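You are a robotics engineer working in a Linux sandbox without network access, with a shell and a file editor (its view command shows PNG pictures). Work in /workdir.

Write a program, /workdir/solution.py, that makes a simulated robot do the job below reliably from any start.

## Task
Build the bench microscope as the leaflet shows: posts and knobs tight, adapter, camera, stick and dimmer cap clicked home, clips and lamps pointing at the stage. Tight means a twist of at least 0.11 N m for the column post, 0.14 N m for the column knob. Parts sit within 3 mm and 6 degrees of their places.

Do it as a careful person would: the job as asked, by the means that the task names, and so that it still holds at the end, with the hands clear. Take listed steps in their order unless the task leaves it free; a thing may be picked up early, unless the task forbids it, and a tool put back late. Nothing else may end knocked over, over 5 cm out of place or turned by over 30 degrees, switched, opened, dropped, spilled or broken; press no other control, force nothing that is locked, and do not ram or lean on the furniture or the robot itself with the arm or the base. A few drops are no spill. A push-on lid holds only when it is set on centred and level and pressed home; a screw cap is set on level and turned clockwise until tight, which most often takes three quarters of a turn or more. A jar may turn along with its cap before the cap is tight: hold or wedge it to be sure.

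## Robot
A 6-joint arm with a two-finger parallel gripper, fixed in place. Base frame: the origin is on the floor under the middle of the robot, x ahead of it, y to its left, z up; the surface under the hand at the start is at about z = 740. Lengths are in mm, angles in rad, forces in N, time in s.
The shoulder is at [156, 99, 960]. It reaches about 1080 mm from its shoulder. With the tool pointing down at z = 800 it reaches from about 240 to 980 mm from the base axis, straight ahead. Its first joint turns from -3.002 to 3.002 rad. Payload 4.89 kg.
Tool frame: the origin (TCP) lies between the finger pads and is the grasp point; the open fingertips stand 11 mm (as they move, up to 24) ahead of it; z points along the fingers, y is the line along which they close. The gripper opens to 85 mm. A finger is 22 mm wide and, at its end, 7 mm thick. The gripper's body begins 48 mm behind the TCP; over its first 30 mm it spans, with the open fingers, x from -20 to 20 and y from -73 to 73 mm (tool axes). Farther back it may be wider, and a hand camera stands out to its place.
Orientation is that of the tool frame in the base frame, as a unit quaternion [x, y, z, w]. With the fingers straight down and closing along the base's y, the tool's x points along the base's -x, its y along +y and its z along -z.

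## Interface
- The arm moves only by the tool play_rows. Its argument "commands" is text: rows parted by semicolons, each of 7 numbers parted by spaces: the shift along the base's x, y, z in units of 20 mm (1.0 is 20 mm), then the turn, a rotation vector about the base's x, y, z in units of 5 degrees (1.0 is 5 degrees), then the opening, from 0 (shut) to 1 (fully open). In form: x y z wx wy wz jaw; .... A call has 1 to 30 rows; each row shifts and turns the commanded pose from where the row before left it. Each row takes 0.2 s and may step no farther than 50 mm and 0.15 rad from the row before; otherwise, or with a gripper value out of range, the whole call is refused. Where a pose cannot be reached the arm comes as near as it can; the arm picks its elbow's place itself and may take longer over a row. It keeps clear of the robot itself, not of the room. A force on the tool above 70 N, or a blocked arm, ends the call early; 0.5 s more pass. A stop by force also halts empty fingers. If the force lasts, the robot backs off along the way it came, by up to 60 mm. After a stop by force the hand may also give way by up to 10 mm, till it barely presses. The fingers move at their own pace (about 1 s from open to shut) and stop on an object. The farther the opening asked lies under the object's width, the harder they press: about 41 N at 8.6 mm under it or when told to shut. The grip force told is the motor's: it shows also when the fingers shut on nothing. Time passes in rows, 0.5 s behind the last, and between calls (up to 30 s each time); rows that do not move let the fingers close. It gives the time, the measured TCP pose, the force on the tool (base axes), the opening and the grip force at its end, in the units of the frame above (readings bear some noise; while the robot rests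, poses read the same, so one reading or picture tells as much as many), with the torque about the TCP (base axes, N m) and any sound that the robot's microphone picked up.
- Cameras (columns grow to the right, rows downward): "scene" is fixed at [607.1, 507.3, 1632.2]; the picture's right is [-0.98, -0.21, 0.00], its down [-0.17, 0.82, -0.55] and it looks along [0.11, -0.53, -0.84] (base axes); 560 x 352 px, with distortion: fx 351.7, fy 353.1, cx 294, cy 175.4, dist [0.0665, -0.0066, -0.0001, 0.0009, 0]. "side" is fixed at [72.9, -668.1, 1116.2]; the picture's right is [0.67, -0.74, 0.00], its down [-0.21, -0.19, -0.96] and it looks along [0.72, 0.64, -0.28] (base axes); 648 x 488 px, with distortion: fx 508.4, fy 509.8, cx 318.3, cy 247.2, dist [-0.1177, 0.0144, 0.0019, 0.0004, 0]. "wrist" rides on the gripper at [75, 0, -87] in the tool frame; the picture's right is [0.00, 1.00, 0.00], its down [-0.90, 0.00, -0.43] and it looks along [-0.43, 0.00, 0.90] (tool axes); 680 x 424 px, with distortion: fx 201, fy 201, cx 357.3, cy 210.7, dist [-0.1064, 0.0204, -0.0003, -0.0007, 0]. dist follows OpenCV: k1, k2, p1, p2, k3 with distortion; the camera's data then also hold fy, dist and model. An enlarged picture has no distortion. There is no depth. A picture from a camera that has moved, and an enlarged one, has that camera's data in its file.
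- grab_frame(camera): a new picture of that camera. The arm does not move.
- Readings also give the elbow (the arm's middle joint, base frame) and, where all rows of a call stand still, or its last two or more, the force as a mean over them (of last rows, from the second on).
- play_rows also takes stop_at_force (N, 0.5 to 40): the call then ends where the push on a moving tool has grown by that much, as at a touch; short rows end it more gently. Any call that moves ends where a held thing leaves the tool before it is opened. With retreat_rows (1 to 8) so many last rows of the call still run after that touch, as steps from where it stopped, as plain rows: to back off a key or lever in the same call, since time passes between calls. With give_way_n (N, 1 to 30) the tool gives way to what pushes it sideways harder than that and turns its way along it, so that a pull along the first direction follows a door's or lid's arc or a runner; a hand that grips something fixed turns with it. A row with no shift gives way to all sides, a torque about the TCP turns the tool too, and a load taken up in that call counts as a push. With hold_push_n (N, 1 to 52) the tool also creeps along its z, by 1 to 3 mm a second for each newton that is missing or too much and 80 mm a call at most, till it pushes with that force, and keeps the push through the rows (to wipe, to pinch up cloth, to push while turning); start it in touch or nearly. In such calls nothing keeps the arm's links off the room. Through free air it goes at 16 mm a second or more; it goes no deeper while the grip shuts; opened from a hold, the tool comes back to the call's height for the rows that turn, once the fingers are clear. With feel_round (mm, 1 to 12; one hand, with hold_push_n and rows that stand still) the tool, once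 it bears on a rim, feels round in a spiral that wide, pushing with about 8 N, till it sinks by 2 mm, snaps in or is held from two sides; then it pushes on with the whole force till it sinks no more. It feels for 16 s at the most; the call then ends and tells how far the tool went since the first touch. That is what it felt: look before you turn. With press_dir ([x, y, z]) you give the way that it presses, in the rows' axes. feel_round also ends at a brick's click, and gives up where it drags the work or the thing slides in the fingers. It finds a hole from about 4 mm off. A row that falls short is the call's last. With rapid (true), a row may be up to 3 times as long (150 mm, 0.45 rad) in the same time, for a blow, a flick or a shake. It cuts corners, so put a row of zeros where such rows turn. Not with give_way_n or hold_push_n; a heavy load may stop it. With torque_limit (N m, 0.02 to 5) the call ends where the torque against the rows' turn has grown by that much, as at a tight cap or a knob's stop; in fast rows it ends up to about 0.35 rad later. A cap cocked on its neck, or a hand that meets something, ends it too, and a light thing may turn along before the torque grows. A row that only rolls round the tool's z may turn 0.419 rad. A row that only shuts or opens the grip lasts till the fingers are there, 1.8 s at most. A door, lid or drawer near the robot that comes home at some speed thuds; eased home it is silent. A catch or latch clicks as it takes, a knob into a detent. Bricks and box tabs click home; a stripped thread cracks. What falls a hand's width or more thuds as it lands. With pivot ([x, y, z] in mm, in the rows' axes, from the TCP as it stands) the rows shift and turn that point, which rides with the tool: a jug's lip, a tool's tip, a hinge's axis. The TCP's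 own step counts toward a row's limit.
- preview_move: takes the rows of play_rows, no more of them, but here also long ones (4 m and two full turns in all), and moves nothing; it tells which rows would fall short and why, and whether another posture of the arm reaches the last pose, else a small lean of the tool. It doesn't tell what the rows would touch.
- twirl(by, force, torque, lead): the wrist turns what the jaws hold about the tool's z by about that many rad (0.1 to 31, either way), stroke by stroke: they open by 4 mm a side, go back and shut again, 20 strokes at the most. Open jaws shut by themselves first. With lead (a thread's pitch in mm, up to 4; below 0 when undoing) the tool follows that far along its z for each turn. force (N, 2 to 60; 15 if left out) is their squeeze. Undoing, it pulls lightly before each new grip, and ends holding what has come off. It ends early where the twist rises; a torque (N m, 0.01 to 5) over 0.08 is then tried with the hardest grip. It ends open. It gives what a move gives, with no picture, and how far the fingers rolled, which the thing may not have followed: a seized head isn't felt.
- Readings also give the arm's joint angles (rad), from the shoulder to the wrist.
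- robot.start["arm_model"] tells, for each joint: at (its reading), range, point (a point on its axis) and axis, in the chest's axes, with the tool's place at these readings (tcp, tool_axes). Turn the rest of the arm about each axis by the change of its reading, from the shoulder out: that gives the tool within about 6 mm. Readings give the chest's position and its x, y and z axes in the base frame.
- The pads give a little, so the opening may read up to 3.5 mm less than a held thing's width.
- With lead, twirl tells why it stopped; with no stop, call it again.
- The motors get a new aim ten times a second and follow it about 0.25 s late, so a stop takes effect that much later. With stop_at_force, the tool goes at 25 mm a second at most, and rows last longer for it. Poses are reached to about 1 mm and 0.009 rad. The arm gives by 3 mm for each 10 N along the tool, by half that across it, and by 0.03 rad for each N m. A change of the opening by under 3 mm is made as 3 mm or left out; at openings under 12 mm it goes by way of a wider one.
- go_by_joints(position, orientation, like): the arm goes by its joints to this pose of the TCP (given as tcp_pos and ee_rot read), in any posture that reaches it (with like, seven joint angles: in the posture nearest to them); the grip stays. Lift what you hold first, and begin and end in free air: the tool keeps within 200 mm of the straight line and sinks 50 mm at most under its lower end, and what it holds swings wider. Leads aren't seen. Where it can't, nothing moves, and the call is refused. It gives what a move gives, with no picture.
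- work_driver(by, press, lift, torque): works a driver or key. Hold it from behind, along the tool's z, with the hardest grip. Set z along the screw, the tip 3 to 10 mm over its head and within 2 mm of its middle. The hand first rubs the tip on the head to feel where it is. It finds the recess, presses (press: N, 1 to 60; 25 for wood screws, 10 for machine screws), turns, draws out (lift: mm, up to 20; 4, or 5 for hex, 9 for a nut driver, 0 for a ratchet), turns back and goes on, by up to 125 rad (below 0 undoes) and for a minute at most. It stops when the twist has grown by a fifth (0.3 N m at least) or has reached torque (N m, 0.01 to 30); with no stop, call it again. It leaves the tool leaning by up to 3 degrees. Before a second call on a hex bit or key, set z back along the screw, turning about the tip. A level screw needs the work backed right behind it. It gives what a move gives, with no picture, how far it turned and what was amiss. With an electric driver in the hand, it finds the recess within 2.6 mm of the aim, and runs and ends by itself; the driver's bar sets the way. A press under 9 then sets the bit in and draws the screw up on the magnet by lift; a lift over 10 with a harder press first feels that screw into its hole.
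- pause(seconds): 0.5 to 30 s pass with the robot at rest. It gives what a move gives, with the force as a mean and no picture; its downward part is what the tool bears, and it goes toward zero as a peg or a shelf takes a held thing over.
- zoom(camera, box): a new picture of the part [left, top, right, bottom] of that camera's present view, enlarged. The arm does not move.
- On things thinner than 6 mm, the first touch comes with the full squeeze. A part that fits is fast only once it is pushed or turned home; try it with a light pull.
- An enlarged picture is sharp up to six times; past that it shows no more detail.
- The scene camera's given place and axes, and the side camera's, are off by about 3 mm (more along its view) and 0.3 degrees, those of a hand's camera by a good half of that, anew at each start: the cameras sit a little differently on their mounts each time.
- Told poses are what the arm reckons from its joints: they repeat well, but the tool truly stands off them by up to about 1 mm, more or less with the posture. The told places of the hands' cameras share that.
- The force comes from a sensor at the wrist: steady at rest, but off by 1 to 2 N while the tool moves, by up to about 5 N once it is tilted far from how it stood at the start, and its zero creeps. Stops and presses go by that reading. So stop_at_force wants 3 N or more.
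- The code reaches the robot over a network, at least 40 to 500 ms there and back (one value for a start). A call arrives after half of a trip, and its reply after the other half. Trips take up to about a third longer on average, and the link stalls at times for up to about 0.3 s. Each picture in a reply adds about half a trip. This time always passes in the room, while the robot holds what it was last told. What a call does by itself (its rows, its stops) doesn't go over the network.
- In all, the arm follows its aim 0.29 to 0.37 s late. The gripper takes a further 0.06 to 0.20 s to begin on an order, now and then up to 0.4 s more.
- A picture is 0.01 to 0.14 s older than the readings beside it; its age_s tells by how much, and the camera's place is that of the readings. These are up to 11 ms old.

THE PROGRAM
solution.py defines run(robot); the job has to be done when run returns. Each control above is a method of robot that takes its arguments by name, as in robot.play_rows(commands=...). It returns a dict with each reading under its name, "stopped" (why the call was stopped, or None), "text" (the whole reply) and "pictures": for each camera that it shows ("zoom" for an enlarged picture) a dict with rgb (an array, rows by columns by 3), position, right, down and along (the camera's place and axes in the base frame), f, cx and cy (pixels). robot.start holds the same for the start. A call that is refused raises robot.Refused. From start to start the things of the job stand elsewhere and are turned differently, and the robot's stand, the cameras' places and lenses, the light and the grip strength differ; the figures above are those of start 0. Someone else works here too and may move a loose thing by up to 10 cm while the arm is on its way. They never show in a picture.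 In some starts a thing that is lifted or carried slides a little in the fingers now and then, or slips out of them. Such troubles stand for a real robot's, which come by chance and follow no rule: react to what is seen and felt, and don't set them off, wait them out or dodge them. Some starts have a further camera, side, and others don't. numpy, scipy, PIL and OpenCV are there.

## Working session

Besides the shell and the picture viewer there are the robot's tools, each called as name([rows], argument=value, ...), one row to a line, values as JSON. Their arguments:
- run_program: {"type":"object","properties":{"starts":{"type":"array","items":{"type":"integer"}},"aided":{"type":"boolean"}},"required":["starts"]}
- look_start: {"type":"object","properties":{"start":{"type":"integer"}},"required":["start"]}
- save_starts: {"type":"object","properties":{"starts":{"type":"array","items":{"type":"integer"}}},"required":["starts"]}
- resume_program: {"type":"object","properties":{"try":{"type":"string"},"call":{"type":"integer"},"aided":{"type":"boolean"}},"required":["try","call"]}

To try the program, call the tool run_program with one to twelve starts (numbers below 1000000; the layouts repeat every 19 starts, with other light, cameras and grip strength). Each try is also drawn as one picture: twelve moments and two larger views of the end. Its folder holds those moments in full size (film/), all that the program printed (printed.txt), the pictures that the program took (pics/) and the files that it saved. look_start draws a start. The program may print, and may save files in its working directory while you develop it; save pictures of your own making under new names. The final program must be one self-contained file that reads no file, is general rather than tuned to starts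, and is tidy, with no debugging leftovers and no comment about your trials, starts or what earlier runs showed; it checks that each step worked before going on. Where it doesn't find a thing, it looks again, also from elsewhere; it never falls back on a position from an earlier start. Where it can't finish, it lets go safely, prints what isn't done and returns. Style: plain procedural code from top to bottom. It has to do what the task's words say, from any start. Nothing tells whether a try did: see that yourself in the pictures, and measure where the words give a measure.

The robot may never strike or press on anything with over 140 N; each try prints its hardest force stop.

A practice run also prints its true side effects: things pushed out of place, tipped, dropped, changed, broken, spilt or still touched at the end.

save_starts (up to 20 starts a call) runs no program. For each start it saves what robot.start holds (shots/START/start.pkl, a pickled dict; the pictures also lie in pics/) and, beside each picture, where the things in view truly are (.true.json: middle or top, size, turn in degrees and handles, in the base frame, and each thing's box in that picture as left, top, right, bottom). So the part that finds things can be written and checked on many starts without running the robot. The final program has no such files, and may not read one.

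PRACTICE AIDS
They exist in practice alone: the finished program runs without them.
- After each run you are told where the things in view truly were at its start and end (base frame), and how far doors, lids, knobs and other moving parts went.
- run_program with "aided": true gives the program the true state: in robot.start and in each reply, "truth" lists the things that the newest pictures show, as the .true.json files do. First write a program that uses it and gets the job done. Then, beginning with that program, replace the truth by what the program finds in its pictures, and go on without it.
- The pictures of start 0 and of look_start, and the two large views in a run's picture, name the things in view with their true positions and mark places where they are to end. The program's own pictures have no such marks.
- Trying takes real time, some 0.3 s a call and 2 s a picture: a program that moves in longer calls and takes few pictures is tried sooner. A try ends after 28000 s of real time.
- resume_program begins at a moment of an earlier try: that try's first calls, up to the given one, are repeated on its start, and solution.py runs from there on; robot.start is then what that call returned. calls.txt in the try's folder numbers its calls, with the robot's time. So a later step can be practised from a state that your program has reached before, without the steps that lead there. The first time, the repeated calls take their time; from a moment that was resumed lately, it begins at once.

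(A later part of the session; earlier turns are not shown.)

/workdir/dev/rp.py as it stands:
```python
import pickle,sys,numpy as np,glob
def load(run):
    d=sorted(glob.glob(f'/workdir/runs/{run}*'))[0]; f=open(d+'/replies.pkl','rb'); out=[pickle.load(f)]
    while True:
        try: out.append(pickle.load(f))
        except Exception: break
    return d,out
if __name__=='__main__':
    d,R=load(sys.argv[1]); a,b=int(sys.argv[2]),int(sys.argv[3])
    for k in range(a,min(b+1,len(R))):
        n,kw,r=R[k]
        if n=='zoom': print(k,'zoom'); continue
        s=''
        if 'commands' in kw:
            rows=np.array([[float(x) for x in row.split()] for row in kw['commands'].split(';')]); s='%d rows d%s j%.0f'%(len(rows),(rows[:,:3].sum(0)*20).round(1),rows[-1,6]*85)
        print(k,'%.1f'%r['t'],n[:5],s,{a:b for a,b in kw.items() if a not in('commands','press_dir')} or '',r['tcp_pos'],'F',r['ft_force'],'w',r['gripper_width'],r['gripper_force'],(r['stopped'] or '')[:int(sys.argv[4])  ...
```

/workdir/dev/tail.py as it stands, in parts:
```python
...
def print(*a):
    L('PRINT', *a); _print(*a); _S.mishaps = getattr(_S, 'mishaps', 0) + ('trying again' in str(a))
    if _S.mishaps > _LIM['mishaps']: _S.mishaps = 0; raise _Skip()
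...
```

```bash
cd /workdir/dev; cat 50_move.py; cat 60_grasp.py
```

```text
# ---------------------------------------------------------------- moving

TALLEST = 125


class Mishap(Exception):
    """A step did not go as planned."""


def note(job, reply):
    job.tool = pose(reply['tcp_pos'], Rotation.from_quat(reply['ee_rot']).as_matrix())
    job.width, job.force = reply['gripper_width'], np.array(reply['ft_force'], float)
    job.clicked = job.clicked or 'snap' in str(reply.get('heard'))
    return reply['stopped']


def play(job, path, **options):
    """Runs through poses, one to a row; returns why it stopped, or None."""
    for first in range(0, len(path), 30):
        poses = np.array([job.aim, *path[first:first + 30]])
        turns = Rotation.from_matrix(poses[1:, :3, :3] @ np.swapaxes(poses[:-1, :3, :3], 1, 2)).as_rotvec()
        rows = np.column_stack([np.diff(poses[:, :3, 3], axis=0) / 20, np.degrees(turns) / 5, np.full(len(turns), job.jaw / 85)])
        stopped = note(job, job.robot.play_rows(commands='; '.join(' '.join(f'{v:.4f}' for v in row) for row in rows), **options))
        astray = np.linalg.norm(job.tool[:3, 3] - poses[-1, :3, 3]) > 8 and 'hold_push_n' not in options
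        job.aim = job.tool if stopped or astray or 'hold_push_n' in options else poses[-1]
        if job.held and (job.width < 1.5 < job.held.pinch.width - 1 or 'left the tool' in str(stopped)):
            name, job.held, job.stale = job.held.kind.name, None, True
            raise Mishap(f'the {name} slipped out of the fingers')
        if stopped or astray:
            return stopped or 'the arm fell short'
    return None


def line(start, end, step, turn_step=0.14):
    """Poses from start to end in even steps."""
    shift, spin = end[:3, 3] - start[:3, 3], Rotation.from_matrix(end[:3, :3] @ start[:3, :3].T).as_rotvec()
    count = max(1, math.ceil(max(np.linalg.norm(shift) / step, np.linalg.norm(spin) / turn_step)))
    share = np.arange(1, count + 1)[:, None] / count
    return pose(start[:3, 3] + share * shift, Rotation.from_rotvec(share * spin).as_matrix() @ start[:3, :3])


def route(job, start, end):
    """Poses along an easy swing of the joints, with a gentle start and stop."""
    first, last = joints_for(job.arm, np.array([start, end]))[0]
    for count in range(2, 120):
        pace = np.minimum(np.minimum(np.arange(1, count + 1), np.arange(count, 0, -1)), 3)
        share = np.r_[0, np.cumsum(pace)][:, None] / pace.sum()
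        path = arm_points(job.arm, first + share * (last - first))[-1]
        path[:, :3, 3] += (1 - share) * (start[:3, 3] - path[0, :3, 3]) + share * (end[:3, 3] - path[-1, :3, 3])
        path[:, 2, 3] = start[2, 3] + share[:, 0] * (end[2, 3] - start[2, 3])
        turns = Rotation.from_matrix(path[1:, :3, :3] @ np.swapaxes(path[:-1, :3, :3], 1, 2)).magnitude()
        if turns.max() < 0.145 and np.linalg.norm(np.diff(path[:, :3, 3], axis=0), axis=1).max() < 48:
            break
    return path


def lift_needed(job, tools, jaw, tallest=TALLEST):
    """How much higher the tool would have to be to pass over everything, and over the tallest part wherever it is."""
    points = [apply(tools, hand_points(round(job.width), True)), link_points(job, tools)]
    points.append(apply(tools @ job.held.grip, job.held.kind.points[::4]) - 3 * Z if job.held else apply(tools, hand_points(jaw, True)))
    points = np.concatenate(points, -2)
    return np.maximum(15 - headroom(job, room(job), points)[..., -1], job.table + tallest - points[..., 2].min(-1))


def raised(job, tool, level):
    """The pose lifted to a level, and drawn in as far as the arm's reach asks."""
    tool = shifted(tool, max(level - tool[2, 3], 0) * Z)
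    tools = shifted(tool, -np.outer(np.arange(0, 120, 5), unit(tool[:3, 3] * (1, 1, 0))))
    return tools[np.argmax(joints_for(job.arm, tools)[1])]


def travel(job, target, jaw=85):
    """Goes to a pose: up as far as needed, across and down. An empty hand opens to jaw on the way."""
    path = route(job, job.aim, target)
    path = np.vstack([path[:1]] + [line(a, b, 14, 0.08) for a, b in zip(path, path[1:])])
    lift = lift_needed(job, path, jaw)
    level = np.max((path[:, 2, 3] + lift)[lift > 3], initial=0)
    start, end = raised(job, job.aim, level), raised(job, target, level)
    if start[2, 3] > job.aim[2, 3] + 1:
        go(job, line(job.aim, start, 25))
    job.jaw = job.jaw if job.held else jaw
    down = [end] + [*line(end, target, 25)] * int(end[2, 3] > target[2, 3] + 1)
    go(job, [*route(job, job.aim, end)[1:], *down, target])


def go(job, path):
    stopped = play(job, path)
    if stopped:
        raise Mishap(stopped)


def hover(job, tool, jaw=85):
    """Goes to high over a pose."""
    travel(job, raised(job, tool, tool[2, 3] + max(lift_needed(job, tool, jaw), 30)), jaw)


def steer(job, tool, *heights):
    """Comes down over a pose by stages, each taking out the error that the last has left; tells whether the way was free."""
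    for stage, height in enumerate(heights):
        job.aim = shifted(job.tool, (tool - job.tool)[:3, 3] * (1, 1, 0) * 0.4 * (stage > 0))
        if play(job, line(job.aim, shifted(tool, min(height, job.aim[2, 3] - tool[2, 3]) * Z), 4.5, 0.03), stop_at_force=4.5):
            return False
    return True


def come_down(job, tool, height):
    """Comes down from hovering, well in line before anything is near; tells whether the way was free."""
    clear = max(lift_needed(job, tool, round(job.jaw), 0), height + 8)
    if np.linalg.norm(job.tool[:2, 3] - tool[:2, 3]) > 6:
        go(job, line(job.aim, shifted(tool, max(clear, lift_needed(job, tool, round(job.jaw))) * Z), 10, 0.06))
    return steer(job, tool, clear, clear - 8, *[height] * int(clear > height + 9))


def lower(job, tool, *stages):
    """Goes straight down until it touches; each stage is a height over the pose and the mm per row till there."""
    for height, pace in stages:
        drop = job.aim[2, 3] - tool[2, 3] - height
        if drop > 0.3 and play(job, line(job.aim, shifted(job.aim, -drop * Z), pace), stop_at_force=4.5):
            break
    return job.tool[2, 3] - tool[2, 3]


def set_jaw(job, opening):
    job.jaw = opening
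    play(job, [job.aim])


def rise(job):
    """Goes straight up until the hand is clear of everything; lets go of what turns out to be held fast."""
    start = job.aim
    if job.held and all(play(job, shifted(start, np.outer([1, 2.5, 4, 5.5, 8, 12, 16], Z)), stop_at_force=force) for force in (8, 11)):
        play(job, [start])
        name = job.held.kind.name
        release(job, start @ job.held.grip, min(job.width + 10, 85))
        raise Mishap(f'the {name} does not come free')
    go(job, line(job.aim, raised(job, job.aim, job.aim[2, 3] + max(lift_needed(job, job.aim, round(job.jaw)), 5)), 20))


# ---------------------------------------------------------------- planning grasps

FAIR_GRASP = 14


def holds_of(kind):
    """Each way in which the hand can stand to one of the part's grips; a plumb one is from straight above the upright part."""
    holds = []
    for number, grip in enumerate(kind.grips):
        for side, closing in enumerate(grip.axes):
            for lean in np.arange(0, 360, 7.5 if kind.radius < 30 and kind.period else 15):
                along = turn(closing, lean) @ (X if closing[2] ** 2 == 1 else unit(closing[2] * closing - Z))
                holds.append(Record(grip=grip, lean=lean, plumb=along[2] < -0.9999, key=(number, lean, side if kind.period else 0),
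                                    pose=pose(grip.touch.mean(0), np.stack([np.cross(closing, along), closing, along], 1))))
    return holds


def pad_gap(x, z):
    """How far points are outside the outline of a finger whose tip is at z = 0."""
    return np.maximum(np.maximum(np.abs(x) - 11, z), 0.7 * (np.abs(x) - 8 + z))


def pinches(kind, hold):
    """Offsets of the hand within a hold at which the pads bear on the part, and how poor each grip is."""
    if hold.key not in kind.pinches:
        back, width = inverse(hold.pose), hold.grip.width
        touch, body = apply(back, hold.grip.touch[::1 + 2 * (len(hold.grip.touch) > 300)]), apply(back, kind.points)
        reach, first, last = touch[:, 0].max() + 9, touch[:, 2].min(), touch[:, 2].max()
        xs = np.arange(-9, 10) * max(1.25, reach / 9)
        zs = np.arange(first + 3, min(last + 14, first + 60), max(1.25, (last - first) / 30))
        x, z = (values.reshape(-1, 1) for values in np.meshgrid(xs, zs))
        depth = -pad_gap(touch[:, 0] - x, touch[:, 2] - z)
        bears = (depth > 1) & (z - touch[:, 2] < 36)
        share = bears / np.maximum(bears.sum(1, keepdims=True), 1)
        centre = share @ touch
        extent = np.sqrt(np.maximum(share @ np.sum(touch ** 2, 1) - np.sum(centre ** 2, 1), 0))
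        proud = body[np.abs(body[:, 1]) > width / 2 + 0.7]
        proud = spread(proud, min(len(proud), 400))
        gap = np.min(pad_gap(proud[:, 0] - x, proud[:, 2] - z), axis=1, initial=20)
        to_palm = np.min(np.where(np.abs(body[::6, 0] - x) < 22, body[::6, 2] - z + fingertip(width) + 47, 99), axis=1)
        cost = (6 / (extent + 1) + 9 / (np.maximum(depth.max(1), 0) + 1) + 2 / np.maximum(gap, 1) + hold.grip.risk
                + np.linalg.norm(apply(back, kind.weight) - centre, axis=1) / 50
                + np.abs(centre[:, 0] - x[:, 0]) / 12 + np.maximum(z[:, 0] - centre[:, 2] - 15, 0) / 6)
        good = (bears.sum(1) >= 4) & (gap > 1) & (to_palm > 6)
        kind.pinches[hold.key] = np.hstack([x, 0 * x, z - fingertip(width)])[good], cost[good]
    return kind.pinches[hold.key]


def awkwardness(job, tools, lift=70):
    """What it costs to have the tool at these poses; infinite where it leans too far or cannot reach them from a height."""
    tilt, slant = angle_between(tools[..., :3, 2], -Z), np.degrees(np.arcsin(np.abs(tools[..., 2, 1]).clip(0, 1)))
    cost = np.full(tilt.shape, np.inf)
    likely = (tilt < 62) & (slant < 33) & (tools[..., 2, :3] @ vec(96, 0, -83) > 0)
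    if likely.any():
        joints, reached = joints_for(job.arm, tools[likely])
        reached &= joints_for(job.arm, shifted(tools[likely], lift * Z))[1]
        cost[likely] = np.where(reached, (tilt[likely] / 45) ** 2 + (slant[likely] / 18) ** 2 + 0.12 * np.abs(joints[:, 5]), np.inf)
    failures = sum((np.linalg.norm(tools[..., :3, 3] - failed[:3, 3], axis=-1) < 35)
                   & (np.sum(tools[..., :3, :3] * failed[:3, :3], (-1, -2)) > 2.85) for failed in job.failures)
    blocked = sum((np.linalg.norm(tools[..., :3, 3] - apply(failed, 20 * Z), axis=-1) < 12)
                  & (np.abs(tools[..., :3, 1] @ failed[:3, 1]) > 0.9) for failed in job.failures)
    return cost + 3.0 * failures ** 2 + 1.5 * blocked ** 2


def blindness(job, kind, hold):
    """What it costs that a held part would hide its own foot from the wrist camera."""
    foot = spread(kind.points[kind.points[:, 2] < 2 * kind.middle[2] * 0.35], 40)
    eye = apply(hold.pose, job.mount[:3, 3] - 15 * Z)
    return 2.5 * max(1 - np.mean(~hidden(kind.solids, foot, eye)) / 0.25, 0)


def fit_hand(job, layers, kind, place, grasp, width, twirls=False):
    """The cost and the opening at which the hand can come down round a part, or leave it without catching it; else None."""
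    tools, above, fits = place @ grasp @ pose(rotation=turn(Z, np.arange(0, 360, 30 if twirls else 360))), apply(inverse(place), 1e6 * Z), []
    if not joints_for(job.arm, tools[0])[1] or headroom(job, layers, link_points(job, tools[0]))[-1] < 0:
        return None
    for gap, penalty in ((5, 0), (3, 0.7), (9, 0.5), (18, 1))[:1 if twirls else 4]:
        opening = min(round(width + 2 * gap), 85)
        cost = crowding(job, layers, apply(tools, np.vstack([hand_points(opening), hand_points(round(width))]))).max()
        if cost < np.inf and not hidden(kind.solids, apply(grasp, hand_points(opening)), above, 1).any():
            grazes = hidden(kind.solids, apply(grasp, hand_points(opening)), above, min(gap - 1, 4)).any()
            fits.append((cost + penalty + 3 * grazes, opening))
            if not grazes:
                break
    return min(fits, default=None)


def swivel_angles(job, tool, yaw):
    """Steps by which the hand turns through an angle about the vertical, the way round that the wrist allows."""
    if abs(joints_for(job.arm, tool)[0][5] - math.radians(yaw)) > job.arm.ranges[5, 1]:
        yaw -= math.copysign(360, yaw)
    return np.linspace(0, yaw, math.ceil(abs(yaw) / 6) + 1)


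def swivel_cost(job, layers, place, target, grasp, width):
    """What it costs to turn a part where it stands; infinite if the hand would brush something on the way."""
    angles = swivel_angles(job, place @ grasp, wrapped(heading(target[:3, 0]) - heading(place[:3, 0])))
    return crowding(job, layers, apply(place @ pose(rotation=turn(Z, angles)) @ grasp, hand_points(round(width)))).max()


def crowding_table(job, layers, kind, places, costs, grasps, width, spent):
    """What it costs, at each of a part's places, to have the hand at each of some grasps that differ by shifts.

    spent is what each grasp has cost so far; places that cannot compete are left at infinity.
    """
    table, hand = np.full((len(places), len(grasps)), np.inf), hand_points(round(width + 6), True)
    for k in np.argsort(costs)[:70]:
        if costs[k] + spent.min() >= np.min(table + spent) + 1:
            break
        points, origins = hand @ (places[k] @ grasps[0])[:3, :3].T, apply(places[k], grasps[:, :3, 3])
        lowest = points[np.argsort(points[:, 2])[:12]]
        live = np.flatnonzero(np.isfinite(spent) & (headroom(job, layers, origins[:, None] + lowest)[:, 0] > 0.8))
        live = live[np.argsort(spent[live])[:150]]
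        if len(live) and headroom(job, layers, link_points(job, places[k] @ grasps[live[0]]))[-1] > 0:
            table[k, live] = costs[k] + crowding(job, layers, origins[live, None] + points)
    return table


def plan_move(job, thing, places, targets, step=None, in_place=False):
    """The best grasp with which to take a part from one of some places to one of some targets, or None."""
    kind, layers = thing.kind, room(job, thing)
    holds = [hold for hold in holds_of(kind) if hold.plumb or not in_place]
    frames, costs = np.array([hold.pose for hold in holds]), np.full((2, 1, len(holds)), np.inf).tolist()
    usable, lifts = np.arange(len(holds)), (70, 70 + (step.mouth if step else 0))
    for end in sorted((0, 1), key=lambda end: len((places, targets)[end].poses)):
        choice, costs[end] = (places, targets)[end], np.full((len((places, targets)[end].poses), len(holds)), np.inf)
        costs[end][:, usable] = choice.costs[:, None] + awkwardness(job, choice.poses[:, None] @ frames[usable], lifts[end])
        usable = np.flatnonzero(np.isfinite(costs[end]).any(0))
    screws = bool(step and step.twist)
    costs[0] += [3 * (screws and not hold.plumb) for hold in holds]
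    if step and step.swivels:
        costs[0][:, usable] += [blindness(job, kind, holds[k]) for k in usable]
    bounds, best, tried = costs[0].min(0) + costs[1].min(0), None, set()
    for k in np.argsort(bounds):
        hold, limit = holds[k], best.cost if best else np.inf
        if bounds[k] + 2 >= limit or len(tried) > (60 if best else 400):
            break
        offsets, pinching = pinches(kind, hold)
        grasps, twirls = hold.pose @ pose(offsets), screws and hold.plumb
        spent, tables = np.where(twirls & (np.abs(offsets[:, 0]) > 0.1), np.inf, pinching), []
        for choice, cost in zip((places, targets), costs):
            if np.any(spent + (bounds[k] if not tables else cost[:, k].min()) < limit):
                tried.add(k)
                tables.append(crowding_table(job, layers, kind, choice.poses, cost[:, k], grasps, hold.grip.width, spent))
                spent = spent + tables[-1].min(0)
        for _ in range(12 * (len(tables) == 2)):
            totals = pinching + tables[0].min(0) + tables[1].min(0)
            i = np.argmin(totals)
            if totals[i] >= limit:
                break
            a, b = tables[0][:, i].argmin(), tables[1][:, i].argmin()
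            taking = fit_hand(job, layers, kind, places.poses[a], grasps[i], hold.grip.width)
            leaving = taking and fit_hand(job, layers, kind, targets.poses[b], grasps[i], hold.grip.width, twirls)
            turning = in_place and swivel_cost(job, layers, places.poses[a], targets.poses[b], grasps[i], hold.grip.width)
            if not leaving or turning == np.inf:
                tables[bool(taking)][b if taking else a, i] = np.inf
                continue
            total = pinching[i] + costs[0][a, k] + costs[1][b, k] + taking[0] + leaving[0] + turning
            if total < limit:
                best = Record(cost=total, place=places.poses[a], target=targets.poses[b], grasp=grasps[i], hold=hold,
                              opening=taking[1], release=leaving[1], onward=50)
            break
    return best


def plan_detour(job, step, thing):
    """A move to a free spot, if possible to one from which the part is easy to take into its place; or None."""
    kind, here, lying = thing.kind, choice_of(levelled(thing.kind, thing.pose)), -thing.pose[2, :3]
    asides = [(down, plan_move(job, thing, here, spun(kind, waiting_poses(job, thing, 2, [down])))) for down in waiting_downs(kind)]
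    asides = [(down, plan) for down, plan in asides if plan]
    if not asides:
        return plan_move(job, thing, here, spun(kind, waiting_poses(job, thing, 2, [lying])))
    spots, plans = waiting_poses(job, thing, 7, [down for down, _ in asides]), []
    for _ in range(8):
        onward = plan_move(job, thing, spots, goal_poses(job, step), step)
        if onward is None:
            break
        plan = plan_move(job, thing, here, spun(kind, choice_of(onward.place)))
        if plan:
            plan.onward = onward.cost
            plans.append(plan)
            if plan.cost < max(FAIR_GRASP, onward.cost):
                break
        alike = (spots.poses[:, :3, 2] @ onward.place[:3, 2] > 0.9) & (spots.poses[:, 2, :3] @ onward.place[2, :3] > 0.9)
        spots.costs = np.where(alike, np.inf, spots.costs)
    if plans:
        return min(plans, key=lambda plan: plan.cost + plan.onward)
    return min(asides, key=lambda aside: aside[1].cost + 8 * (aside[0] @ lying > 0.9))[1]


def levelled(kind, place):
    """A part's pose; a round one is turned about its axis until its y is level."""
    axis = place[:3, 2]
    if kind.period:
        return place
    level = unit(np.cross(axis, Z)) if abs(axis[2]) < 0.995 else unit(np.cross(axis, X))
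    return pose(place[:3, 3], np.stack([np.cross(level, axis), level, axis], 1))


def choice_of(poses, costs=0.0):
    """Poses to choose from, each at a cost."""
    poses = np.reshape(poses, (-1, 4, 4))
    return Record(poses=poses, costs=np.zeros(len(poses)) + costs)


def spun(kind, choice):
    """A choice of poses, widened by every turn of a round part about its axis."""
    spins = pose(rotation=turn(Z, np.arange(0, 360, 360 if kind.period else 15)))
    return choice_of(choice.poses[:, None] @ spins, np.repeat(choice.costs, len(spins)))


def goal_poses(job, step):
    """The poses at which a part may go into its place; one that swivels can be turned later."""
    kind = step.kind
    yaws = np.arange(0, 360, 15 if step.swivels else kind.period or 15)
    poses = goal_of(job, step) @ pose(rotation=turn(Z, yaws))
    if kind.reversible:
        poses, yaws = np.vstack([poses, poses @ pose(2 * kind.middle, turn(X, 180))]), np.tile(yaws, 2)
    return choice_of(poses, 3.0 * step.swivels * (yaws > 0))


def waiting_downs(kind):
    """The directions of a part that may point down while it waits to be taken anew: a side or a broad foot."""
    stands = np.ptp(kind.corners[kind.corners[:, 2] < 0.1, :2], axis=0).min() > 0.32 * kind.weight[2]
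    return [down for down in kind.rests if abs(down[2]) < 0.5][:2] + [-Z] * int(stands)


def waiting_poses(job, thing, count=2, downs=None):
    """Poses of a part on some free spots, with one of the directions down."""
    kind = thing.kind
    rotations = np.array([levelled(kind, pose(rotation=rotation))[:3, :3]
                          for down in downs or waiting_downs(kind) for rotation in resting(kind, down, 20)])
    places = -(rotations @ kind.middle) * (1, 1, 0) - np.outer((kind.corners @ rotations[:, 2].T).min(0), Z)
    spots = free_spots(job, room(job, thing), count, kind.radius)
    return choice_of(pose(spots[:, None, :3] + places, rotations), (spots[:, 3:] + angle_between(rotations[:, :, 2], Z) / 60).ravel())
```

```bash
cd /workdir/dev; cat 55_look.py; cat tail.py; cat build.sh; cat exp.py; cat resume.txt
```

```text
# ---------------------------------------------------------------- looking

VIEW_WAYS = np.vstack([turn(Z, np.arange(0, 360, 45)) @ turn(Y, 32) @ Z, turn(Y, -5) @ Z])


def picture(job, target, times):
    """An enlarged view, from the wrist camera, of what is around a point."""
    lens, size = job.lens, vec(*job.lens['rgb'].shape[1::-1])
    matrix = np.array([[lens['f'], 0, lens['cx']], [0, lens['fy'], lens['cy']], [0, 0, 1]])
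    seen = apply(inverse(job.tool @ job.mount), target[None])
    pixel = cv2.projectPoints(seen, np.zeros(3), np.zeros(3), matrix, np.array(lens['dist'], float))[0].ravel()
    half = size / 2 / times
    pixel = pixel.clip(half, size - half)
    box = [int(v) for v in (*(pixel - half), *(pixel + half))]
    return view_of(job, job.robot.zoom(camera='wrist', box=box)['pictures']['zoom'])


def picture_of(job, target, radius):
    distance = np.linalg.norm(apply(job.tool, job.mount[:3, 3]) - target)
    return picture(job, target, np.clip(distance / (radius + 12), 1.5, 5.5))


def view_pose(job, target, way, distance, yaw=0):
    """A free pose, within reach, from which the camera sees the target from about the given way; or None."""
    for back in range(0, 300, 30):
        eyes = target + np.outer(distance + np.arange(0, 200, 20), way) - back * unit(target * (1, 1, 0))
        rays = (target - eyes) @ turn(Z, yaw)
        ahead = np.degrees(np.arctan2(rays[:, 0], -rays[:, 2]))
        for pitch in (ahead - ahead.clip(2, 12), ahead + 6):
            rotations = turn(Z, yaw) @ turn(Y, -pitch) @ DOWN
            tools = pose(eyes - rotations @ job.mount[:3, 3], rotations)
            tools = tools[joints_for(job.arm, tools)[1]]
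            tools = tools[lift_needed(job, tools, 85) < 0] if len(tools) else tools
            if len(tools):
                return tools[0]
    return None


def close_views(job, thing, count):
    """Pictures of a thing from nearby, from different sides on which little is in the way."""
    target, marks = middle_of(thing), apply(thing.pose, spread(thing.kind.skin[:, :3], 40))
    near = [other for other in job.things if other is not thing and np.linalg.norm(middle_of(other) - target) < 200]
    tools = [view_pose(job, target, way, 165 + thing.kind.radius) for way in VIEW_WAYS]
    tools = np.array([tool for tool in tools if tool is not None]).reshape(-1, 4, 4)
    eyes, merit, views = apply(tools, job.mount[:3, 3]), np.ones(len(tools)), []
    for k, eye in enumerate(eyes):
        covered = [hidden(other.kind.solids, apply(inverse(other.pose), marks), apply(inverse(other.pose), eye)) for other in near]
        breadth = np.maximum(frontality(thing.kind, apply(inverse(thing.pose), eye)), 0).mean()
        merit[k] = (1.2 - np.mean(np.any(covered, 0))) * math.sqrt(breadth) * 600 / (100 + np.linalg.norm(eye - target))
    for _ in range(min(count, len(tools))):
        k = np.argmax(merit - np.linalg.norm(tools[:, :3, 3] - job.tool[:3, 3], axis=1) / 2000 + job.random.uniform(0, 0.05, len(merit)))
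        travel(job, tools[k])
        views.append(picture_of(job, target, 1.15 * thing.kind.radius))
        merit = merit * np.minimum(angle_between(eyes - target, eyes[k] - target) / 42, 1)
    return views


def guess_mat_colour(view):
    """The colour that is common in a picture, along with the table's colour as it goes with it."""
    pixels = np.log(view.image[::6, ::6].reshape(-1, 3) + 1.0)
    trials = spread(pixels[pixels.min(1) > 4], 300)
    counts = []
    for wanted in (trials, np.minimum(trials + np.log(1.38 * vec(*COLOURS['table'][0][0])), math.log(256))):
        miss = pixels - wanted[:, None]
        counts.append(np.sum((np.ptp(miss, axis=2) < 0.07) & (np.abs(miss.mean(2)) < 0.15), 1))
    return np.exp(trials[np.argmax(np.minimum(*counts))])


def find_base(job):
    """Looks over the bench from high up, from one place after another, for the base plate."""
    for x, y in ((680, -40), (680, 220), (680, -300), (520, -40), (820, -40)):
        target = vec(x, y, job.table)
        tool = view_pose(job, target, turn(Y, -10) @ Z, 460)
        if tool is None:
            continue
        travel(job, tool)
        view = picture(job, target, 1.4)
        job.colours = colour_table(guess_mat_colour(view))
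        base = search(job, job.kinds['base'], (target, 200, 260), [view], [])
        if base and base.belief > 0.25:
            base.pose = pose(middle_of(base) * (1, 1, 0) + (job.table + BASE_OVER_TABLE) * Z, turn(Z, heading(base.pose[:3, 0])))
            return base
    raise Mishap('the base plate is nowhere to be seen')


def calibrate(job, views):
    """Fits the base plate, whichever way round it is, and the camera's seat on the hand together."""
    fits = [refine(job, job.base.kind, job.base.pose @ pose(rotation=turn(Z, yaw)), views, [], (8, 6, 4, 3, 2, 1.2, 0.8, 0.6),
                   calibrate=True) for yaw in (0, 90, 180, 270)]
    fit = max(fits, key=lambda fit: fit.edges)
    if fit.edges < 0.5:
        raise Mishap('the base plate is not seen clearly')
    job.mount_error = job.mount_error @ fit.mount_change
    for view in views:
        view.pose = view.told @ job.mount_error
    job.base.pose = pose(fit.pose[:3, 3], turn(Z, heading(fit.pose[:3, 0])))
    job.table = job.base.pose[2, 3] - BASE_OVER_TABLE


def sweep(job):
    """Pictures of the whole bench, row by row."""
    views, offset = [], job.random.uniform(-30, 30, 3) * bool(job.views)
    for row, x in enumerate((-170, -80, 10, 100, 190)):
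        for y in np.arange(-380 + 45 * (row % 2), 440, 180)[::(-1) ** row]:
            target = apply(job.base.pose, vec(x, y, -BASE_OVER_MAT) + offset)
            tool = view_pose(job, target, turn(Y, -8) @ Z, 315)
            if tool is not None:
                travel(job, tool)
                views.append(picture(job, target, 2.2))
    return views


def learn_bench(job):
    """Finds the base plate and the mat, and learns the camera's seat and the colours."""
    job.base = find_base(job)
    views = []
    for yaw, lean in ((-100, 15), (0, 38), (0, -12), (100, 15)):
        tool = view_pose(job, job.base.pose[:3, 3], turn(Z, yaw) @ turn(Y, -lean) @ Z, 250, yaw)
        if tool is not None:
            travel(job, tool)
            views.append(picture(job, job.base.pose[:3, 3], 2))
    calibrate(job, views)
    job.views = sweep(job)
    calibrate(job, views + job.views)
    job.map_middle, job.things = job.base.pose[:2, 3], [job.base]
    around = apply(job.base.pose, grid(-BASE_OVER_MAT * Z, 130, 300, 8))
    pixels = [view.image[tuple(project(view, around[in_sight(view, around, job.things)])[0].astype(int).T[::-1])] for view in job.views]
    job.colours = colour_table(np.median(np.vstack(pixels), 0))
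    mat, flat = job.kinds['mat'], vec(20, 20, 0.01, 0.01, 0.01, 3)
    starts = job.base.pose @ pose(grid(-BASE_OVER_MAT * Z, 30, 30, 30))
    fits = [refine(job, mat, start, job.views, job.things, (20, 12, 8, 4, 2, 1), flat) for start in starts]
    job.slabs = [max(fits, key=lambda fit: fit.edges), job.base]
    beside = shifted(job.slabs[0].pose, (BASE_OVER_MAT - BASE_OVER_TABLE) * Z)
    job.kit = refine(job, job.kinds['cleaning kit'], beside, job.views, [], (8, 5, 3, 2), vec(8, 8, 0.01, 0.01, 0.01, 1))


def take_stock(job, first=None):
    """Finds all that lies loose in the sweep's pictures, beginning with one kind, and maps the rest.

    What is missing or doubtful after a first round is sought again, harder, with the other things known.
    """
    before, fixed = job.things, [job.base, job.kit] + [step.part for step in job.steps if step.done]
    job.things, patch = list(fixed), (job.base.pose[:3, 3] + 45 * X, 235, 460)
    for effort in (1, 4):
        for kind in sorted(list(job.kinds.values())[3:], key=lambda kind: kind is not first):
            hints = [thing.pose for thing in before if thing.kind is kind]
            job.things = [thing for thing in job.things if thing in fixed or thing.kind is not kind or thing.belief > 0.5]
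            for _ in range(kind.count - len(things_of(job, kind.name))):
                fit = search(job, kind, patch, job.views, job.things, hints, effort)
                if fit is None or fit.belief < (0.2 if kind.grips else 0.35):
                    break
                job.things.append(fit)
                if kind.name == 'stage plate' and abs(middle_of(fit)[2] - job.slabs[0].pose[2, 3] - 12) < 3:
                    under = pose(middle_of(fit) - 12 * Z, turn(Z, heading(fit.pose[:3, 0])))
                    job.things.append(Record(kind=job.kinds['stand'], pose=under, belief=1))
        before = job.things
    if job.holders is None:
        job.holders = np.vstack([np.zeros((0, 3))] + [holder_points(job, thing) for thing in job.things
                                                      if thing.kind.holder and abs(thing.pose[2, 2]) > 0.995])
    job.floor = clutter_heights(job, job.views)
    heap(job, job.floor, job.holders)


def holder_points(job, thing):
    foot = pose((*middle_of(thing)[:2], job.slabs[0].pose[2, 3]), turn(Z, heading(thing.pose[:3, 0])))
    return apply(foot, thing.kind.holder.points)


def follow_base(job):
    """If the sweep's pictures show that the base plate has been moved, moves all that is built on it along."""
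    built, old = [job.base] + [step.part for step in job.steps if step.done], job.base.pose
    stays = refine(job, job.base.kind, old, job.views, built[1:], (1, 0.8), vec(0.5, 0.5, 0.01, 0.01, 0.01, 0.3))
    if stays.edges > 0.45:
        return
    whole = kind_of([solid(body.stuff, apply(inverse(old) @ thing.pose, body.corners)) for thing in built for body in thing.kind.solids], 0)
    for view in job.views:
        prepare(view, [])
    poses = pose(grid(old[:3, 3], 150, 150, 10)[:, None], turn(Z, np.arange(0, 360, 8))).reshape(-1, 4, 4)
    poses = distinct(whole, poses[np.argsort(-rate(job, whole, poses, job.views, 8))[:3000]], 25, 40)
    poses = climb(job, whole, poses, job.views, (6, 4, 3, 2, 1.5), vec(1, 1, 0, 0, 0, 1))[0][:4]
    fit = max((refine(job, job.base.kind, place, job.views, [], (4, 3, 2, 1.2, 0.8), vec(10, 10, 0.01, 0.01, 0.01, 10))
               for place in poses), key=lambda fit: fit.edges)
    if fit.edges > stays.edges + 0.1:
        for thing in built:
            thing.pose = fit.pose @ inverse(old) @ thing.pose


def survey(job, first):
    job.views, job.stale = sweep(job), False
    follow_base(job)
    take_stock(job, first)


def things_of(job, name):
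    return [thing for thing in job.things if thing.kind.name == name]


def others_than(job, thing):
    return [other for other in job.things if other is not thing]


def squared_up(job, fit, views, others):
    """The fit of a part that seems to stand upright, made exactly so if the views agree."""
    if fit.kind.reversible and fit.pose[2, 2] < -0.5:
        fit.pose = fit.pose @ pose(2 * fit.kind.middle, turn(X, 180))
    if angle_between(fit.pose[:3, 2], Z) > 4:
        return fit.pose
    place = nudged(fit.pose, 0, rotation_onto(fit.pose[:3, 2], Z), fit.kind.key.middle)
    upright = refine(job, fit.kind, place, views, others, (1.5, 1, 0.7, 0.5), vec(1, 1, 1, 0.01, 0.01, 2))
    return upright.pose if upright.edges > 0.9 * fit.edges else fit.pose


def inspect(job, thing, count=3):
    """Looks closely at a part and corrects its pose; tells whether it is there."""
    others = others_than(job, thing)
    for count in (count, 3):
        views = close_views(job, thing, count)
        fit = search(job, thing.kind, (apply(thing.pose, thing.kind.key.middle), 25, 25), views, others, [thing.pose])
        if fit is None or fit.belief < 0.22:
            return False
        moved = np.linalg.norm(middle_of(fit) - middle_of(thing))
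        thing.pose, thing.belief = squared_up(job, fit, views, others), fit.belief
        if moved < 12 and fit.belief > 0.38:
            break
    return fit.belief > 0.3


def locate(job, step, wanted):
    """A part for the step, freshly seen: one that has fallen on the base plate, else the wanted one if it gave no trouble."""
    def preference(thing):
        trouble = sum(np.linalg.norm(failed[:3, 3] - middle_of(thing)) < thing.kind.radius + 20 for failed in job.failures)
        on_base = ground(job, middle_of(thing)[None])[0] > job.base.pose[2, 3] - 1
        return engaged(job, step, thing.pose), 4 * on_base - trouble, thing is wanted, thing.belief

    for _ in range(4):
        if job.stale:
            survey(job, step.kind)
        used = [other.part for other in job.steps if other.done]
        loose = [thing for thing in job.things if thing.kind is step.kind and thing not in used]
        if loose:
            thing = max(loose, key=preference)
            if inspect(job, thing, 2 if engaged(job, step, thing.pose) else 3):
                return thing
            job.mirages.append(thing)
        job.stale = True
    return None




# ======== development harness ========
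import os, pickle, time, traceback, resource, glob
_T0 = time.time()
_LOG = open('log.txt', 'w'); _S = Record(t=0, job=None, n=0, pics=0)
_print = print
def L(*a): _print('%4.0f c%d p%d' % (_S.t, _S.n, _S.pics), *a, file=_LOG, flush=True)
class _Abort(BaseException): pass
class _Skip(BaseException): pass
_LIM = dict(zip(('real', 'mishaps'), map(float, open('/workdir/dev/limits.txt').read().split())))
def print(*a):
    L('PRINT', *a); _print(*a); _S.mishaps = getattr(_S, 'mishaps', 0) + ('trying again' in str(a))
    if _S.mishaps > _LIM['mishaps']: _S.mishaps = 0; raise _Skip()
def rel(T):
    b = getattr(_S.job, 'base', None); p = T[:3, 3] - (b.pose[:3, 3] if b else 0)
    return '(%.1f %.1f %.1f t%.0f y%.0f)' % (*p, angle_between(T[:3, 2], Z), heading(T[:3, 0]))
class _Proxy:
    def __init__(s, robot): s.robot = robot; s.start = robot.start; s.Refused = robot.Refused; s.f = open('replies.pkl', 'wb'); pickle.dump({k: v for k, v in robot.start.items()}, s.f)
    def __getattr__(s, name):
        def call(**kw):
            if _S.n > 1 and time.time() - _S.t0 > _LIM['real']: raise _Abort('out of real time')
            if _S.n == 1: _S.t0 = time.time()
            r = getattr(s.robot, name)(**kw); _S.t = r.get('t', _S.t); _S.n += 1; _S.pics += name == 'zoom'
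            c = dict(r); c['pictures'] = {k: {a: b for a, b in v.items() if a != 'rgb'} for k, v in r.get('pictures', {}).items()}
            pickle.dump((name, kw, c), s.f); s.f.flush()
            if name != 'zoom' and (r['stopped'] or name == 'twirl' or 'hold_push_n' in kw or r.get('heard')):
                L('   ', name, {k: v for k, v in kw.items() if k not in ('commands', 'press_dir')}, (np.array(r['tcp_pos']) - _S.job.base.pose[:3, 3]).round(1) if hasattr(_S.job, 'base') else r['tcp_pos'], 'F', r['ft_force'], 'w', r['gripper_width'], (r['stopped'] or '')[:90].replace('the force on the tool changed by as much as was asked', 'TOUCH')[:60], [r[k] for k in ('heard', 'fingers rolled', 'the tool went since the first touch') if k in r])
            return r
        return call
def _wrap(name, before=None, after=None):
    f = globals()[name]
    def g(*a, **k):
        x = before(*a, **k) if before else None; t = time.process_time()
        r = f(*a, **k)
        if after: after(r, x, time.process_time() - t, *a, **k)
        return r
    globals()[name] = g
def _save(job):
    _S.k = getattr(_S, 'k', 0) + 1
    pickle.dump(dict(things=[(t.kind.name, t.pose, getattr(t, 'belief', 0)) for t in job.things], slabs=[t.pose for t in job.slabs], mount=job.mount_error, floor=job.floor.astype(np.float16), pics=_S.pics, views=len(job.views)), open('stock%d.pkl' % _S.k, 'wb'))
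_fits = []
_wrap('begin', after=lambda r, *a: setattr(_S, 'job', r))
_wrap('refine', after=lambda r, *a, **k: _fits.append(r) or _fits.__delitem__(slice(0, -8)))
_wrap('find_base', after=lambda r, x, c, job: L('base', r.pose[:3, 3].round(1), '%.2f' % r.belief))
_wrap('calibrate', after=lambda r, x, c, job, *a: L('cal', ['%.2f' % f.edges for f in _fits[-4:]], job.base.pose[:3, 3].round(1), job.mount_error[:3, 3].round(1)))
_wrap('take_stock', after=lambda r, x, c, job, *a: (_save(job), L('STOCK cpu %.0f' % c, ' '.join('%s:%.2f' % (t.kind.name.split()[-1], t.belief) for t in job.things[2:]), 'MISSING', [n for n, k in list(job.kinds.items())[3:] if sum(t.kind is k for t in job.things) < k.count])))
def _state(job, step):
    k = job.steps.index(step)
    pickle.dump(dict(k=k, call=_S.n, things=[(t.kind.name, t.pose, getattr(t, 'belief', 0)) for t in job.things], slabs=[t.pose for t in job.slabs], mount=job.mount_error, floor=job.floor.astype(np.float16), colours=job.colours.astype(np.float16), holders=job.holders,
                     parts=[job.things.index(s.part) if s.done else None for s in job.steps]), open('state%02d.pkl' % (k + 20 * step.done + 20 * os.path.exists('state18.pkl')), 'wb'))
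    L('== STEP', k + 20 * step.done + 20 * os.path.exists('state18.pkl') * step.done, step.kind.name, 'cpu %.0f real %.0f mem %d' % (time.process_time(), time.time() - _T0, resource.getrusage(0).ru_maxrss / 1024))
_complete = complete
def complete(job, step):
    _state(job, step); _S.mishaps = 0
    try: return _complete(job, step)
    except _Skip: L('SKIPPED'); let_go(job); return False
_wrap('inspect', before=lambda job, t, *a: t.pose, after=lambda r, x, c, job, t, *a: L('inspect' if t.kind is job.step.kind else 'support', r, '%.2f' % t.belief, rel(t.pose), 'moved %.1f' % np.linalg.norm(middle_of(t) - apply(x, t.kind.middle)), 'misfit %.1f %.1f %.1f %.1f' % misfit(job, job.step, t.pose) if misfit(job, job.step, t.pose)[0] < 15 and t.kind is job.step.kind else ''))
_wrap('plan_move', after=lambda r, x, c, *a, **k: L('plan %.1fs' % c, r and 'cost %.1f w%d lean %d open %d/%d tilt %.0f/%.0f at %s to %s' % (r.cost, r.hold.grip.width, r.hold.lean, r.opening, r.release, angle_between((r.place @ r.grasp)[:3, 2], -Z), angle_between((r.target @ r.grasp)[:3, 2], -Z), r.grasp[:3, 3].round(1), rel(r.target))))
_wrap('pick', after=lambda r, x, c, job, t, plan: L('picked w %.1f last look q%.2f s%.2f' % (job.width, _fits[-1].quality, _fits[-1].shown), (_fits[-1].pose - plan.place)[:3, 3].round(1), 'err', (t.grip - inverse(plan.grasp))[:3, 3].round(1)))
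_wrap('check_grip', before=lambda job: job.held.grip, after=lambda r, x, c, job: L('grip', 'SLIP' if r else 'ok', 'w %.1f' % job.width, ' '.join('%.2f' % f.quality for f in _fits[-5:]), (apply(job.held.grip, job.held.kind.middle) - apply(x, job.held.kind.middle)).round(1), np.degrees(Rotation.from_matrix(job.held.grip[:3, :3] @ x[:3, :3].T).as_rotvec()).round(1)))
_wrap('sighted', after=lambda r, x, c, job, step, target: L('sighted e%.2f s%.2f' % (_fits[-1].edges, _fits[-1].shown), (r - target)[:3, 3].round(1)))
_wrap('sink', after=lambda r, x, c, job, step, tool: L('sink', r, 'off', (job.tool - tool)[:3, 3].round(1), 'F', job.force))
_wrap('press_home', after=lambda r, x, c, job, step, t: L('pressed', step.fast))
_run = run
def _resume(robot):
    d, k, last = open('/workdir/dev/resume.txt').read().split(); d = '/workdir/runs/' + d
    s = pickle.load(open('%s/state%02d.pkl' % (d, int(k)), 'rb')); now = robot.start
    robot.start = pickle.load(open(d + '/replies.pkl', 'rb')); robot.f.seek(0); robot.f.truncate(); pickle.dump(robot.start, robot.f); job = begin(robot); robot.start = now
    job.things = [Record(kind=job.kinds[n], pose=T, belief=b) for n, T, b in s['things']]; job.base = job.things[0]
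    job.slabs = [Record(kind=job.kinds['mat'], pose=s['slabs'][0]), job.base]; job.mount_error = s['mount']; job.floor = s['floor'].astype(np.float32); job.colours = s['colours'].astype(np.float32)
    job.table = job.base.pose[2, 3] - BASE_OVER_TABLE; job.map_middle = job.base.pose[:2, 3]; job.views = [0]; job.kit = job.things[1]; job.holders = s['holders']
    for step, p in zip(job.steps, s['parts']):
        if p is not None: step.part, step.done, step.fast = job.things[p], True, True
    note(job, robot.pause(seconds=0.5)); job.aim = job.tool; job.jaw = min(job.width, 85); _save(job)
    for step in job.steps[int(k):int(last) + 1]:
        if not complete(job, step): L('FAILED'); break
    let_go(job); print([step.kind.name for step in job.steps if not step.done])
def run(robot):
    try: (_resume if robot.start.get('t', 0) > 1 else _run)(_Proxy(robot))
    except _Abort as x: L('ABORT', x); _print('test cut short:', x)
    except Exception: L(traceback.format_exc()); _print(traceback.format_exc()[-600:])
    L('END cpu %.0f' % time.process_time())
#!/bin/bash
cd /workdir/dev; cat [0-9][0-9]_*.py > /workdir/solution.py
[ "$1" = dev ] && cat tail.py >> /workdir/solution.py
[ -n "$2" ] && cat $2 >> /workdir/solution.py
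python -m py_compile /workdir/solution.py && rm -rf /workdir/__pycache__; wc -l /workdir/solution.py

def take_stock(job, first=None):
    _save(job); raise _Abort('sweep only')
013_start1 15 18
```

```bash
cd /workdir/dev; cat ../solution.py; ls ../runs | tail -5; python rp.py 023_start80 452 474 | cut -c1-260; echo; cat ../runs/024_start80/printed.txt; echo; cat ../runs/025_start80/printed.txt; sed -n 1,200p 30_parts.py | grep -n -A22 "def side_lamp\|def lamp"
```

```text
def run(robot):
    for w in (37,):
        r = robot.play_rows(commands='0 0 0 0 0 0 %.4f' % (w / 85))
        print(w, r['tcp_pos'], r['ft_force'], r['wrist_torque'], r['gripper_width'], r['gripper_force'], r.get('heard'))
    robot.zoom(camera='wrist', box=[190, 60, 530, 272])
023_start85
023_start86
023_start87
024_start80
025_start80
452 921.2 play_ 4 rows d[ 0.   0.  68.2] j0  [654.7, 58.5, 908.3] F [-0.6, 0.1, -1.5] w 18.0 50.8 
453 zoom
454 922.9 play_ 4 rows d[-1.6 -0.4  0.3] j0  [653.5, 58.5, 908.8] F [-0.8, 0.3, -0.9] w 18.0 50.5 
455 927.0 play_ 17 rows d[ -0.4  -0.3 -76.5] j0 {'stop_at_force': 4.5} [653.3, 58.2, 831.3] F [-0.8, 0.4, 0.0] w 18.0 50.7 
456 928.1 play_ 2 rows d[-0.1 -0.  -7. ] j0 {'stop_at_force': 4.5} [653.1, 58.1, 824.4] F [-0.4, 0.0, 0.4] w 18.0 51.3 
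457 zoom
458 zoom
459 929.6 play_ 2 rows d[-0.2  0.2 -8.1] j0 {'stop_at_force': 4.5} [653.3, 58.0, 816.5] F [-0.5, 0.1, -0.7] w 18.0 50.3 
460 930.6 play_ 2 rows d[-0.2  0.2 -7.2] j0 {'stop_at_force': 4.5} [652.4, 58.8, 808.7] F [-0.8, 0.5, -0.5] w 18.0 50.8 
461 932.5 play_ 7 rows d[ 0.  0. -8.] j0 {'stop_at_force': 4.5} [652.5, 58.7, 805.8] F [-0.4, -0.2, 0.1] w 18.0 50.8 stopped in row 6: the force on
462 934.0 play_ 4 rows d[0. 0. 0.] j0 {'hold_push_n': 9} [652.7, 58.8, 805.7] F [-2.5, -0.7, 7.4] w 18.0 51.0 
463 934.9 play_ 1 rows d[0.  0.  2.8] j0  [652.7, 58.7, 805.7] F [-0.4, -0.2, -0.2] w 18.0 50.8 
464 937.6 play_ 11 rows d[ 1.6 -0.4 -4. ] j0 {'stop_at_force': 7} [653.9, 57.9, 805.8] F [-0.7, 0.3, -0.5] w 18.0 51.1 stopped in row 11: the force o
465 940.4 play_ 11 rows d[-2.4  0.4 -4.1] j0 {'stop_at_force': 7} [652.1, 58.8, 806.0] F [-0.4, -0.2, 0.4] w 18.0 50.9 stopped in row 11: the force o
466 943.1 play_ 11 rows d[ 1.5  0.8 -4.3] j0 {'stop_at_force': 7} [653.7, 59.1, 806.1] F [0.0, 0.2, 0.3] w 18.0 50.6 stopped in row 11: the force o
467 946.0 play_ 11 rows d[-1.5 -2.  -4.4] j0 {'stop_at_force': 7} [652.3, 57.1, 802.5] F [1.1, -0.8, 0.3] w 18.0 50.0 
468 947.1 play_ 2 rows d[ 0.   0.  -2.4] j0 {'stop_at_force': 4.5} [652.4, 57.2, 799.2] F [0.0, 0.3, -0.2] w 18.0 50.9 
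469 948.8 play_ 5 rows d[ 0.  0. -5.] j0 {'stop_at_force': 4.5} [652.2, 57.2, 795.3] F [-0.9, 0.0, 2.8] w 18.0 51.6 
470 950.1 play_ 1 rows d[0. 0. 0.] j37  [652.4, 57.2, 794.1] F [-0.3, 0.8, 0.6] w 37.3 0.1 
471 951.2 play_ 2 rows d[ 0.  0. 12.] j37  [651.5, 57.8, 806.1] F [-0.4, 0.4, -0.9] w 37.3 0.1 
472 952.9 play_ 5 rows d[ 0.   0.  83.9] j37  [651.7, 57.9, 890.8] F [-0.3, -0.1, -0.8] w 37.3 0.1 
473 957.2 play_ 18 rows d[11.8 67.9  1.8] j85  [663.4, 125.3, 892.2] F [0.2, 0.1, -0.5] w 85.1 0.0 
474 zoom

start [652.2, 57.2, 795.2] [-0.7, 0.3, 2.7] [-0.08, -0.01, 0.01] 18.0
17 [652.1, 57.3, 793.8] [-0.5, 0.4, 0.1] [-0.02, -0.03, 0.02] 17.6 1.6 None
21 [652.1, 57.3, 793.8] [-0.8, 0.1, 0.3] [0.01, -0.07, 0.03] 20.9 0.0 None
25 [652.1, 57.3, 793.8] [-0.4, 0.3, 0.1] [-0.01, -0.02, 0.02] 24.8 0.0 None
29 [652.1, 57.3, 793.8] [-0.5, 0.3, 0.2] [-0.02, -0.02, 0.01] 28.8 0.1 None
33 [652.1, 57.3, 793.8] [-0.5, 0.4, 0.1] [-0.03, -0.04, 0.04] 32.8 0.0 None
37 [652.1, 57.3, 793.8] [-0.2, 0.1, 0.3] [0.01, 0.0, 0.0] 36.7 0.1 None

37 [652.3, 57.3, 794.2] [-0.3, 0.8, 0.6] [-0.05, -0.04, 0.03] 37.3 0.0 thud, thud, thud
87:def side_lamp():
88-    lean = turn(Y, 110)
89-    solids = [lathe('black', [(10, -11.5), (16, -7.5), (16, 17)], 62 * Z, lean), rod('metal', 8, 28, 62),
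90-              lathe('metal', [(18, 11), (18, 27.4), (8, 29.5)]), lathe('metal', [(10, 0), (12, 2), (12, 11)]),
91-              disc('any', 13, 62 * Z + 17 * lean[:, 2], lean)]
92-    grips = [barrel(16, -7.5, 16.5, 62 * Z, lean, risk=3), barrel(18, 11, 27), barrel(8, 31, 52),
93-             flats(Z, 72, (-6, -2, 36), 4 * X, 4 * Y, risk=3)]
94-    return kind_of(solids, 0, 360, grips, (1, 0, 34), [Y, -Y], count=2, perch=3)
95-
96-
97-def stage_clip():
98-    solids = [lathe('black', [(13, 19.2), (13, 30), (11, 31)]), block('metal', (-4, 35.5), (-4, 4), (18.4, 19.2)),
99-              rod('metal', 10, 10, 18.4), lathe('metal', [(4, 0), (6, 1), (6, 10)])]
100-    rests = [(0.07, 1, 0), (0.07, -1, 0), (0.48, 0, -0.88), (0.37, 0, 0.93), Z, (-1, 0, -0.18),
101-             (0.06, 0.9, 0.4), (0.06, -0.9, 0.4), (0.2, 0.9, -0.35), (0.2, -0.9, -0.35)]
102-    grips = [barrel(13, 19.2, 30), barrel(10, 10, 18), barrel(6, 1, 10),
103-             ends(31, 5.5, 0), flats(Z, 0.8, (8, -4, 18.8), 27 * X, 8 * Y, risk=5)]
104-    return kind_of(solids, 0, 360, grips, (3, 0, 19), rests, count=2, perch=4)
105-
106-
107-def small_monitor():
108-    solids = [block('cream', (-5.7, 6), (-40, 40), (21.3, 77.3), 1), block('screen', (-6, -5), (-39, 39), (22.3, 76.8)),
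109-              block('any', (-4, 4), (-13, 13), (0, 21.3))]
```

```bash
cd /workdir; cat > solution.py <<'E'
def run(robot):
    robot.pause(seconds=0.5)
    for w in (37,):
        r = robot.play_rows(commands='0 0 0 0 0 0 %.4f' % (w / 85))
        print(w, r['tcp_pos'], r['ft_force'], r['wrist_torque'], r['gripper_width'], r['gripper_force'], r.get('heard'))
    r = robot.pause(seconds=1); print(r.get('heard'))
    robot.zoom(camera='wrist', box=[190, 60, 530, 272])
E
```

```text
(no output)
```

resume_program(try="023_start80", call=469)

```text
start 80: the program ran to its end; ended at 953 s after 4 calls; force stops 0; side effects: scope lamp1 on the floor; picture: runs/026_start80/film.png
truly, at the start (base frame, mm): stage plate middle [550.0, 143.0, 760.0], turned -88.0 degrees; stage clip middle [562.0, 310.0, 753.0], turned 127.0 degrees; spacer tube middle [667.0, 341.0, 777.0], turned -89.0 degrees; stage clip middle [483.0, 273.0, 754.0], turned 71.0 degrees; spacer tube middle [489.0, 67.0, 785.0], turned 129.0 degrees; lens arm middle [708.0, 158.0, 765.0], turned -90.0 degrees; ring light middle [786.0, -45.0, 764.0], turned 91.0 degrees; zoom lens middle [639.0, -196.0, 790.0], turned 129.0 degrees; small monitor middle [747.0, -182.0, 787.0], turned -90.0 degrees; side lamp middle [802.0, -206.0, 776.0], turned -68.0 degrees; side lamp middle [785.0, -349.0, 784.0], turned -47.0 degrees; column post middle [755.0, 300.0, 800.0], turned 180.0 degrees; column post middle [755.0, 256.0, 800.0], turned 180.0 degrees; column knob middle [620.0, 296.0, 760.0], turned 180.0 degrees; column knob middle [704.0, 267.0, 760.0], turned -75.0 degrees; mount adapter middle [646.0, -311.0, 759.0], turned -34.0 degrees
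truly, at the end (base frame, mm): stage plate middle [602.0, -21.0, 770.0], turned -90.0 degrees; stage clip middle [602.0, 16.0, 771.0], turned -90.0 degrees; spacer tube middle [689.0, 9.0, 803.0], turned -149.0 degrees; stage clip middle [603.0, -59.0, 771.0], turned 88.0 degrees; spacer tube middle [688.0, -52.0, 803.0], turned 144.0 degrees; lens arm middle [708.0, 158.0, 765.0], turned -90.0 degrees; ring light middle [786.0, -45.0, 764.0], turned 92.0 degrees; zoom lens middle [639.0, -196.0, 790.0], turned 129.0 degrees; small monitor middle [747.0, -182.0, 787.0], turned -90.0 degrees; side lamp middle [649.0, -94.0, 790.0], turned 123.0 degrees; side lamp middle [403.0, -1082.0, 10.0], turned 151.0 degrees; column post middle [688.0, -52.0, 819.0], turned 111.0 degrees; column post middle [688.0, 8.0, 819.0], turned 156.0 degrees; column knob middle [620.0, 296.0, 760.0], turned -180.0 degrees; column knob middle [704.0, 267.0, 760.0], turned -75.0 degrees; mount adapter middle [646.0, -311.0, 759.0], turned -34.0 degrees
37 [652.4, 57.1, 794.2] [-0.6, 0.3, -0.2] [-0.04, -0.06, 0.04] 37.3 0.2 thud, thud, thud
thud, thud, thud, thud
```

```bash
cd /workdir; cat > solution.py <<'E'
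def run(robot):
    for w in (21.5, 37):
        r = robot.play_rows(commands='0 0 0 0 0 0 %.4f' % (w / 85))
        print(w, r['tcp_pos'], r['ft_force'], r['wrist_torque'], r['gripper_width'], r['gripper_force'], r.get('heard'))
        robot.zoom(camera='wrist', box=[250, 150, 470, 300])
    r = robot.pause(seconds=1); print(r.get('heard'))
E
```

```text
(no output)
```

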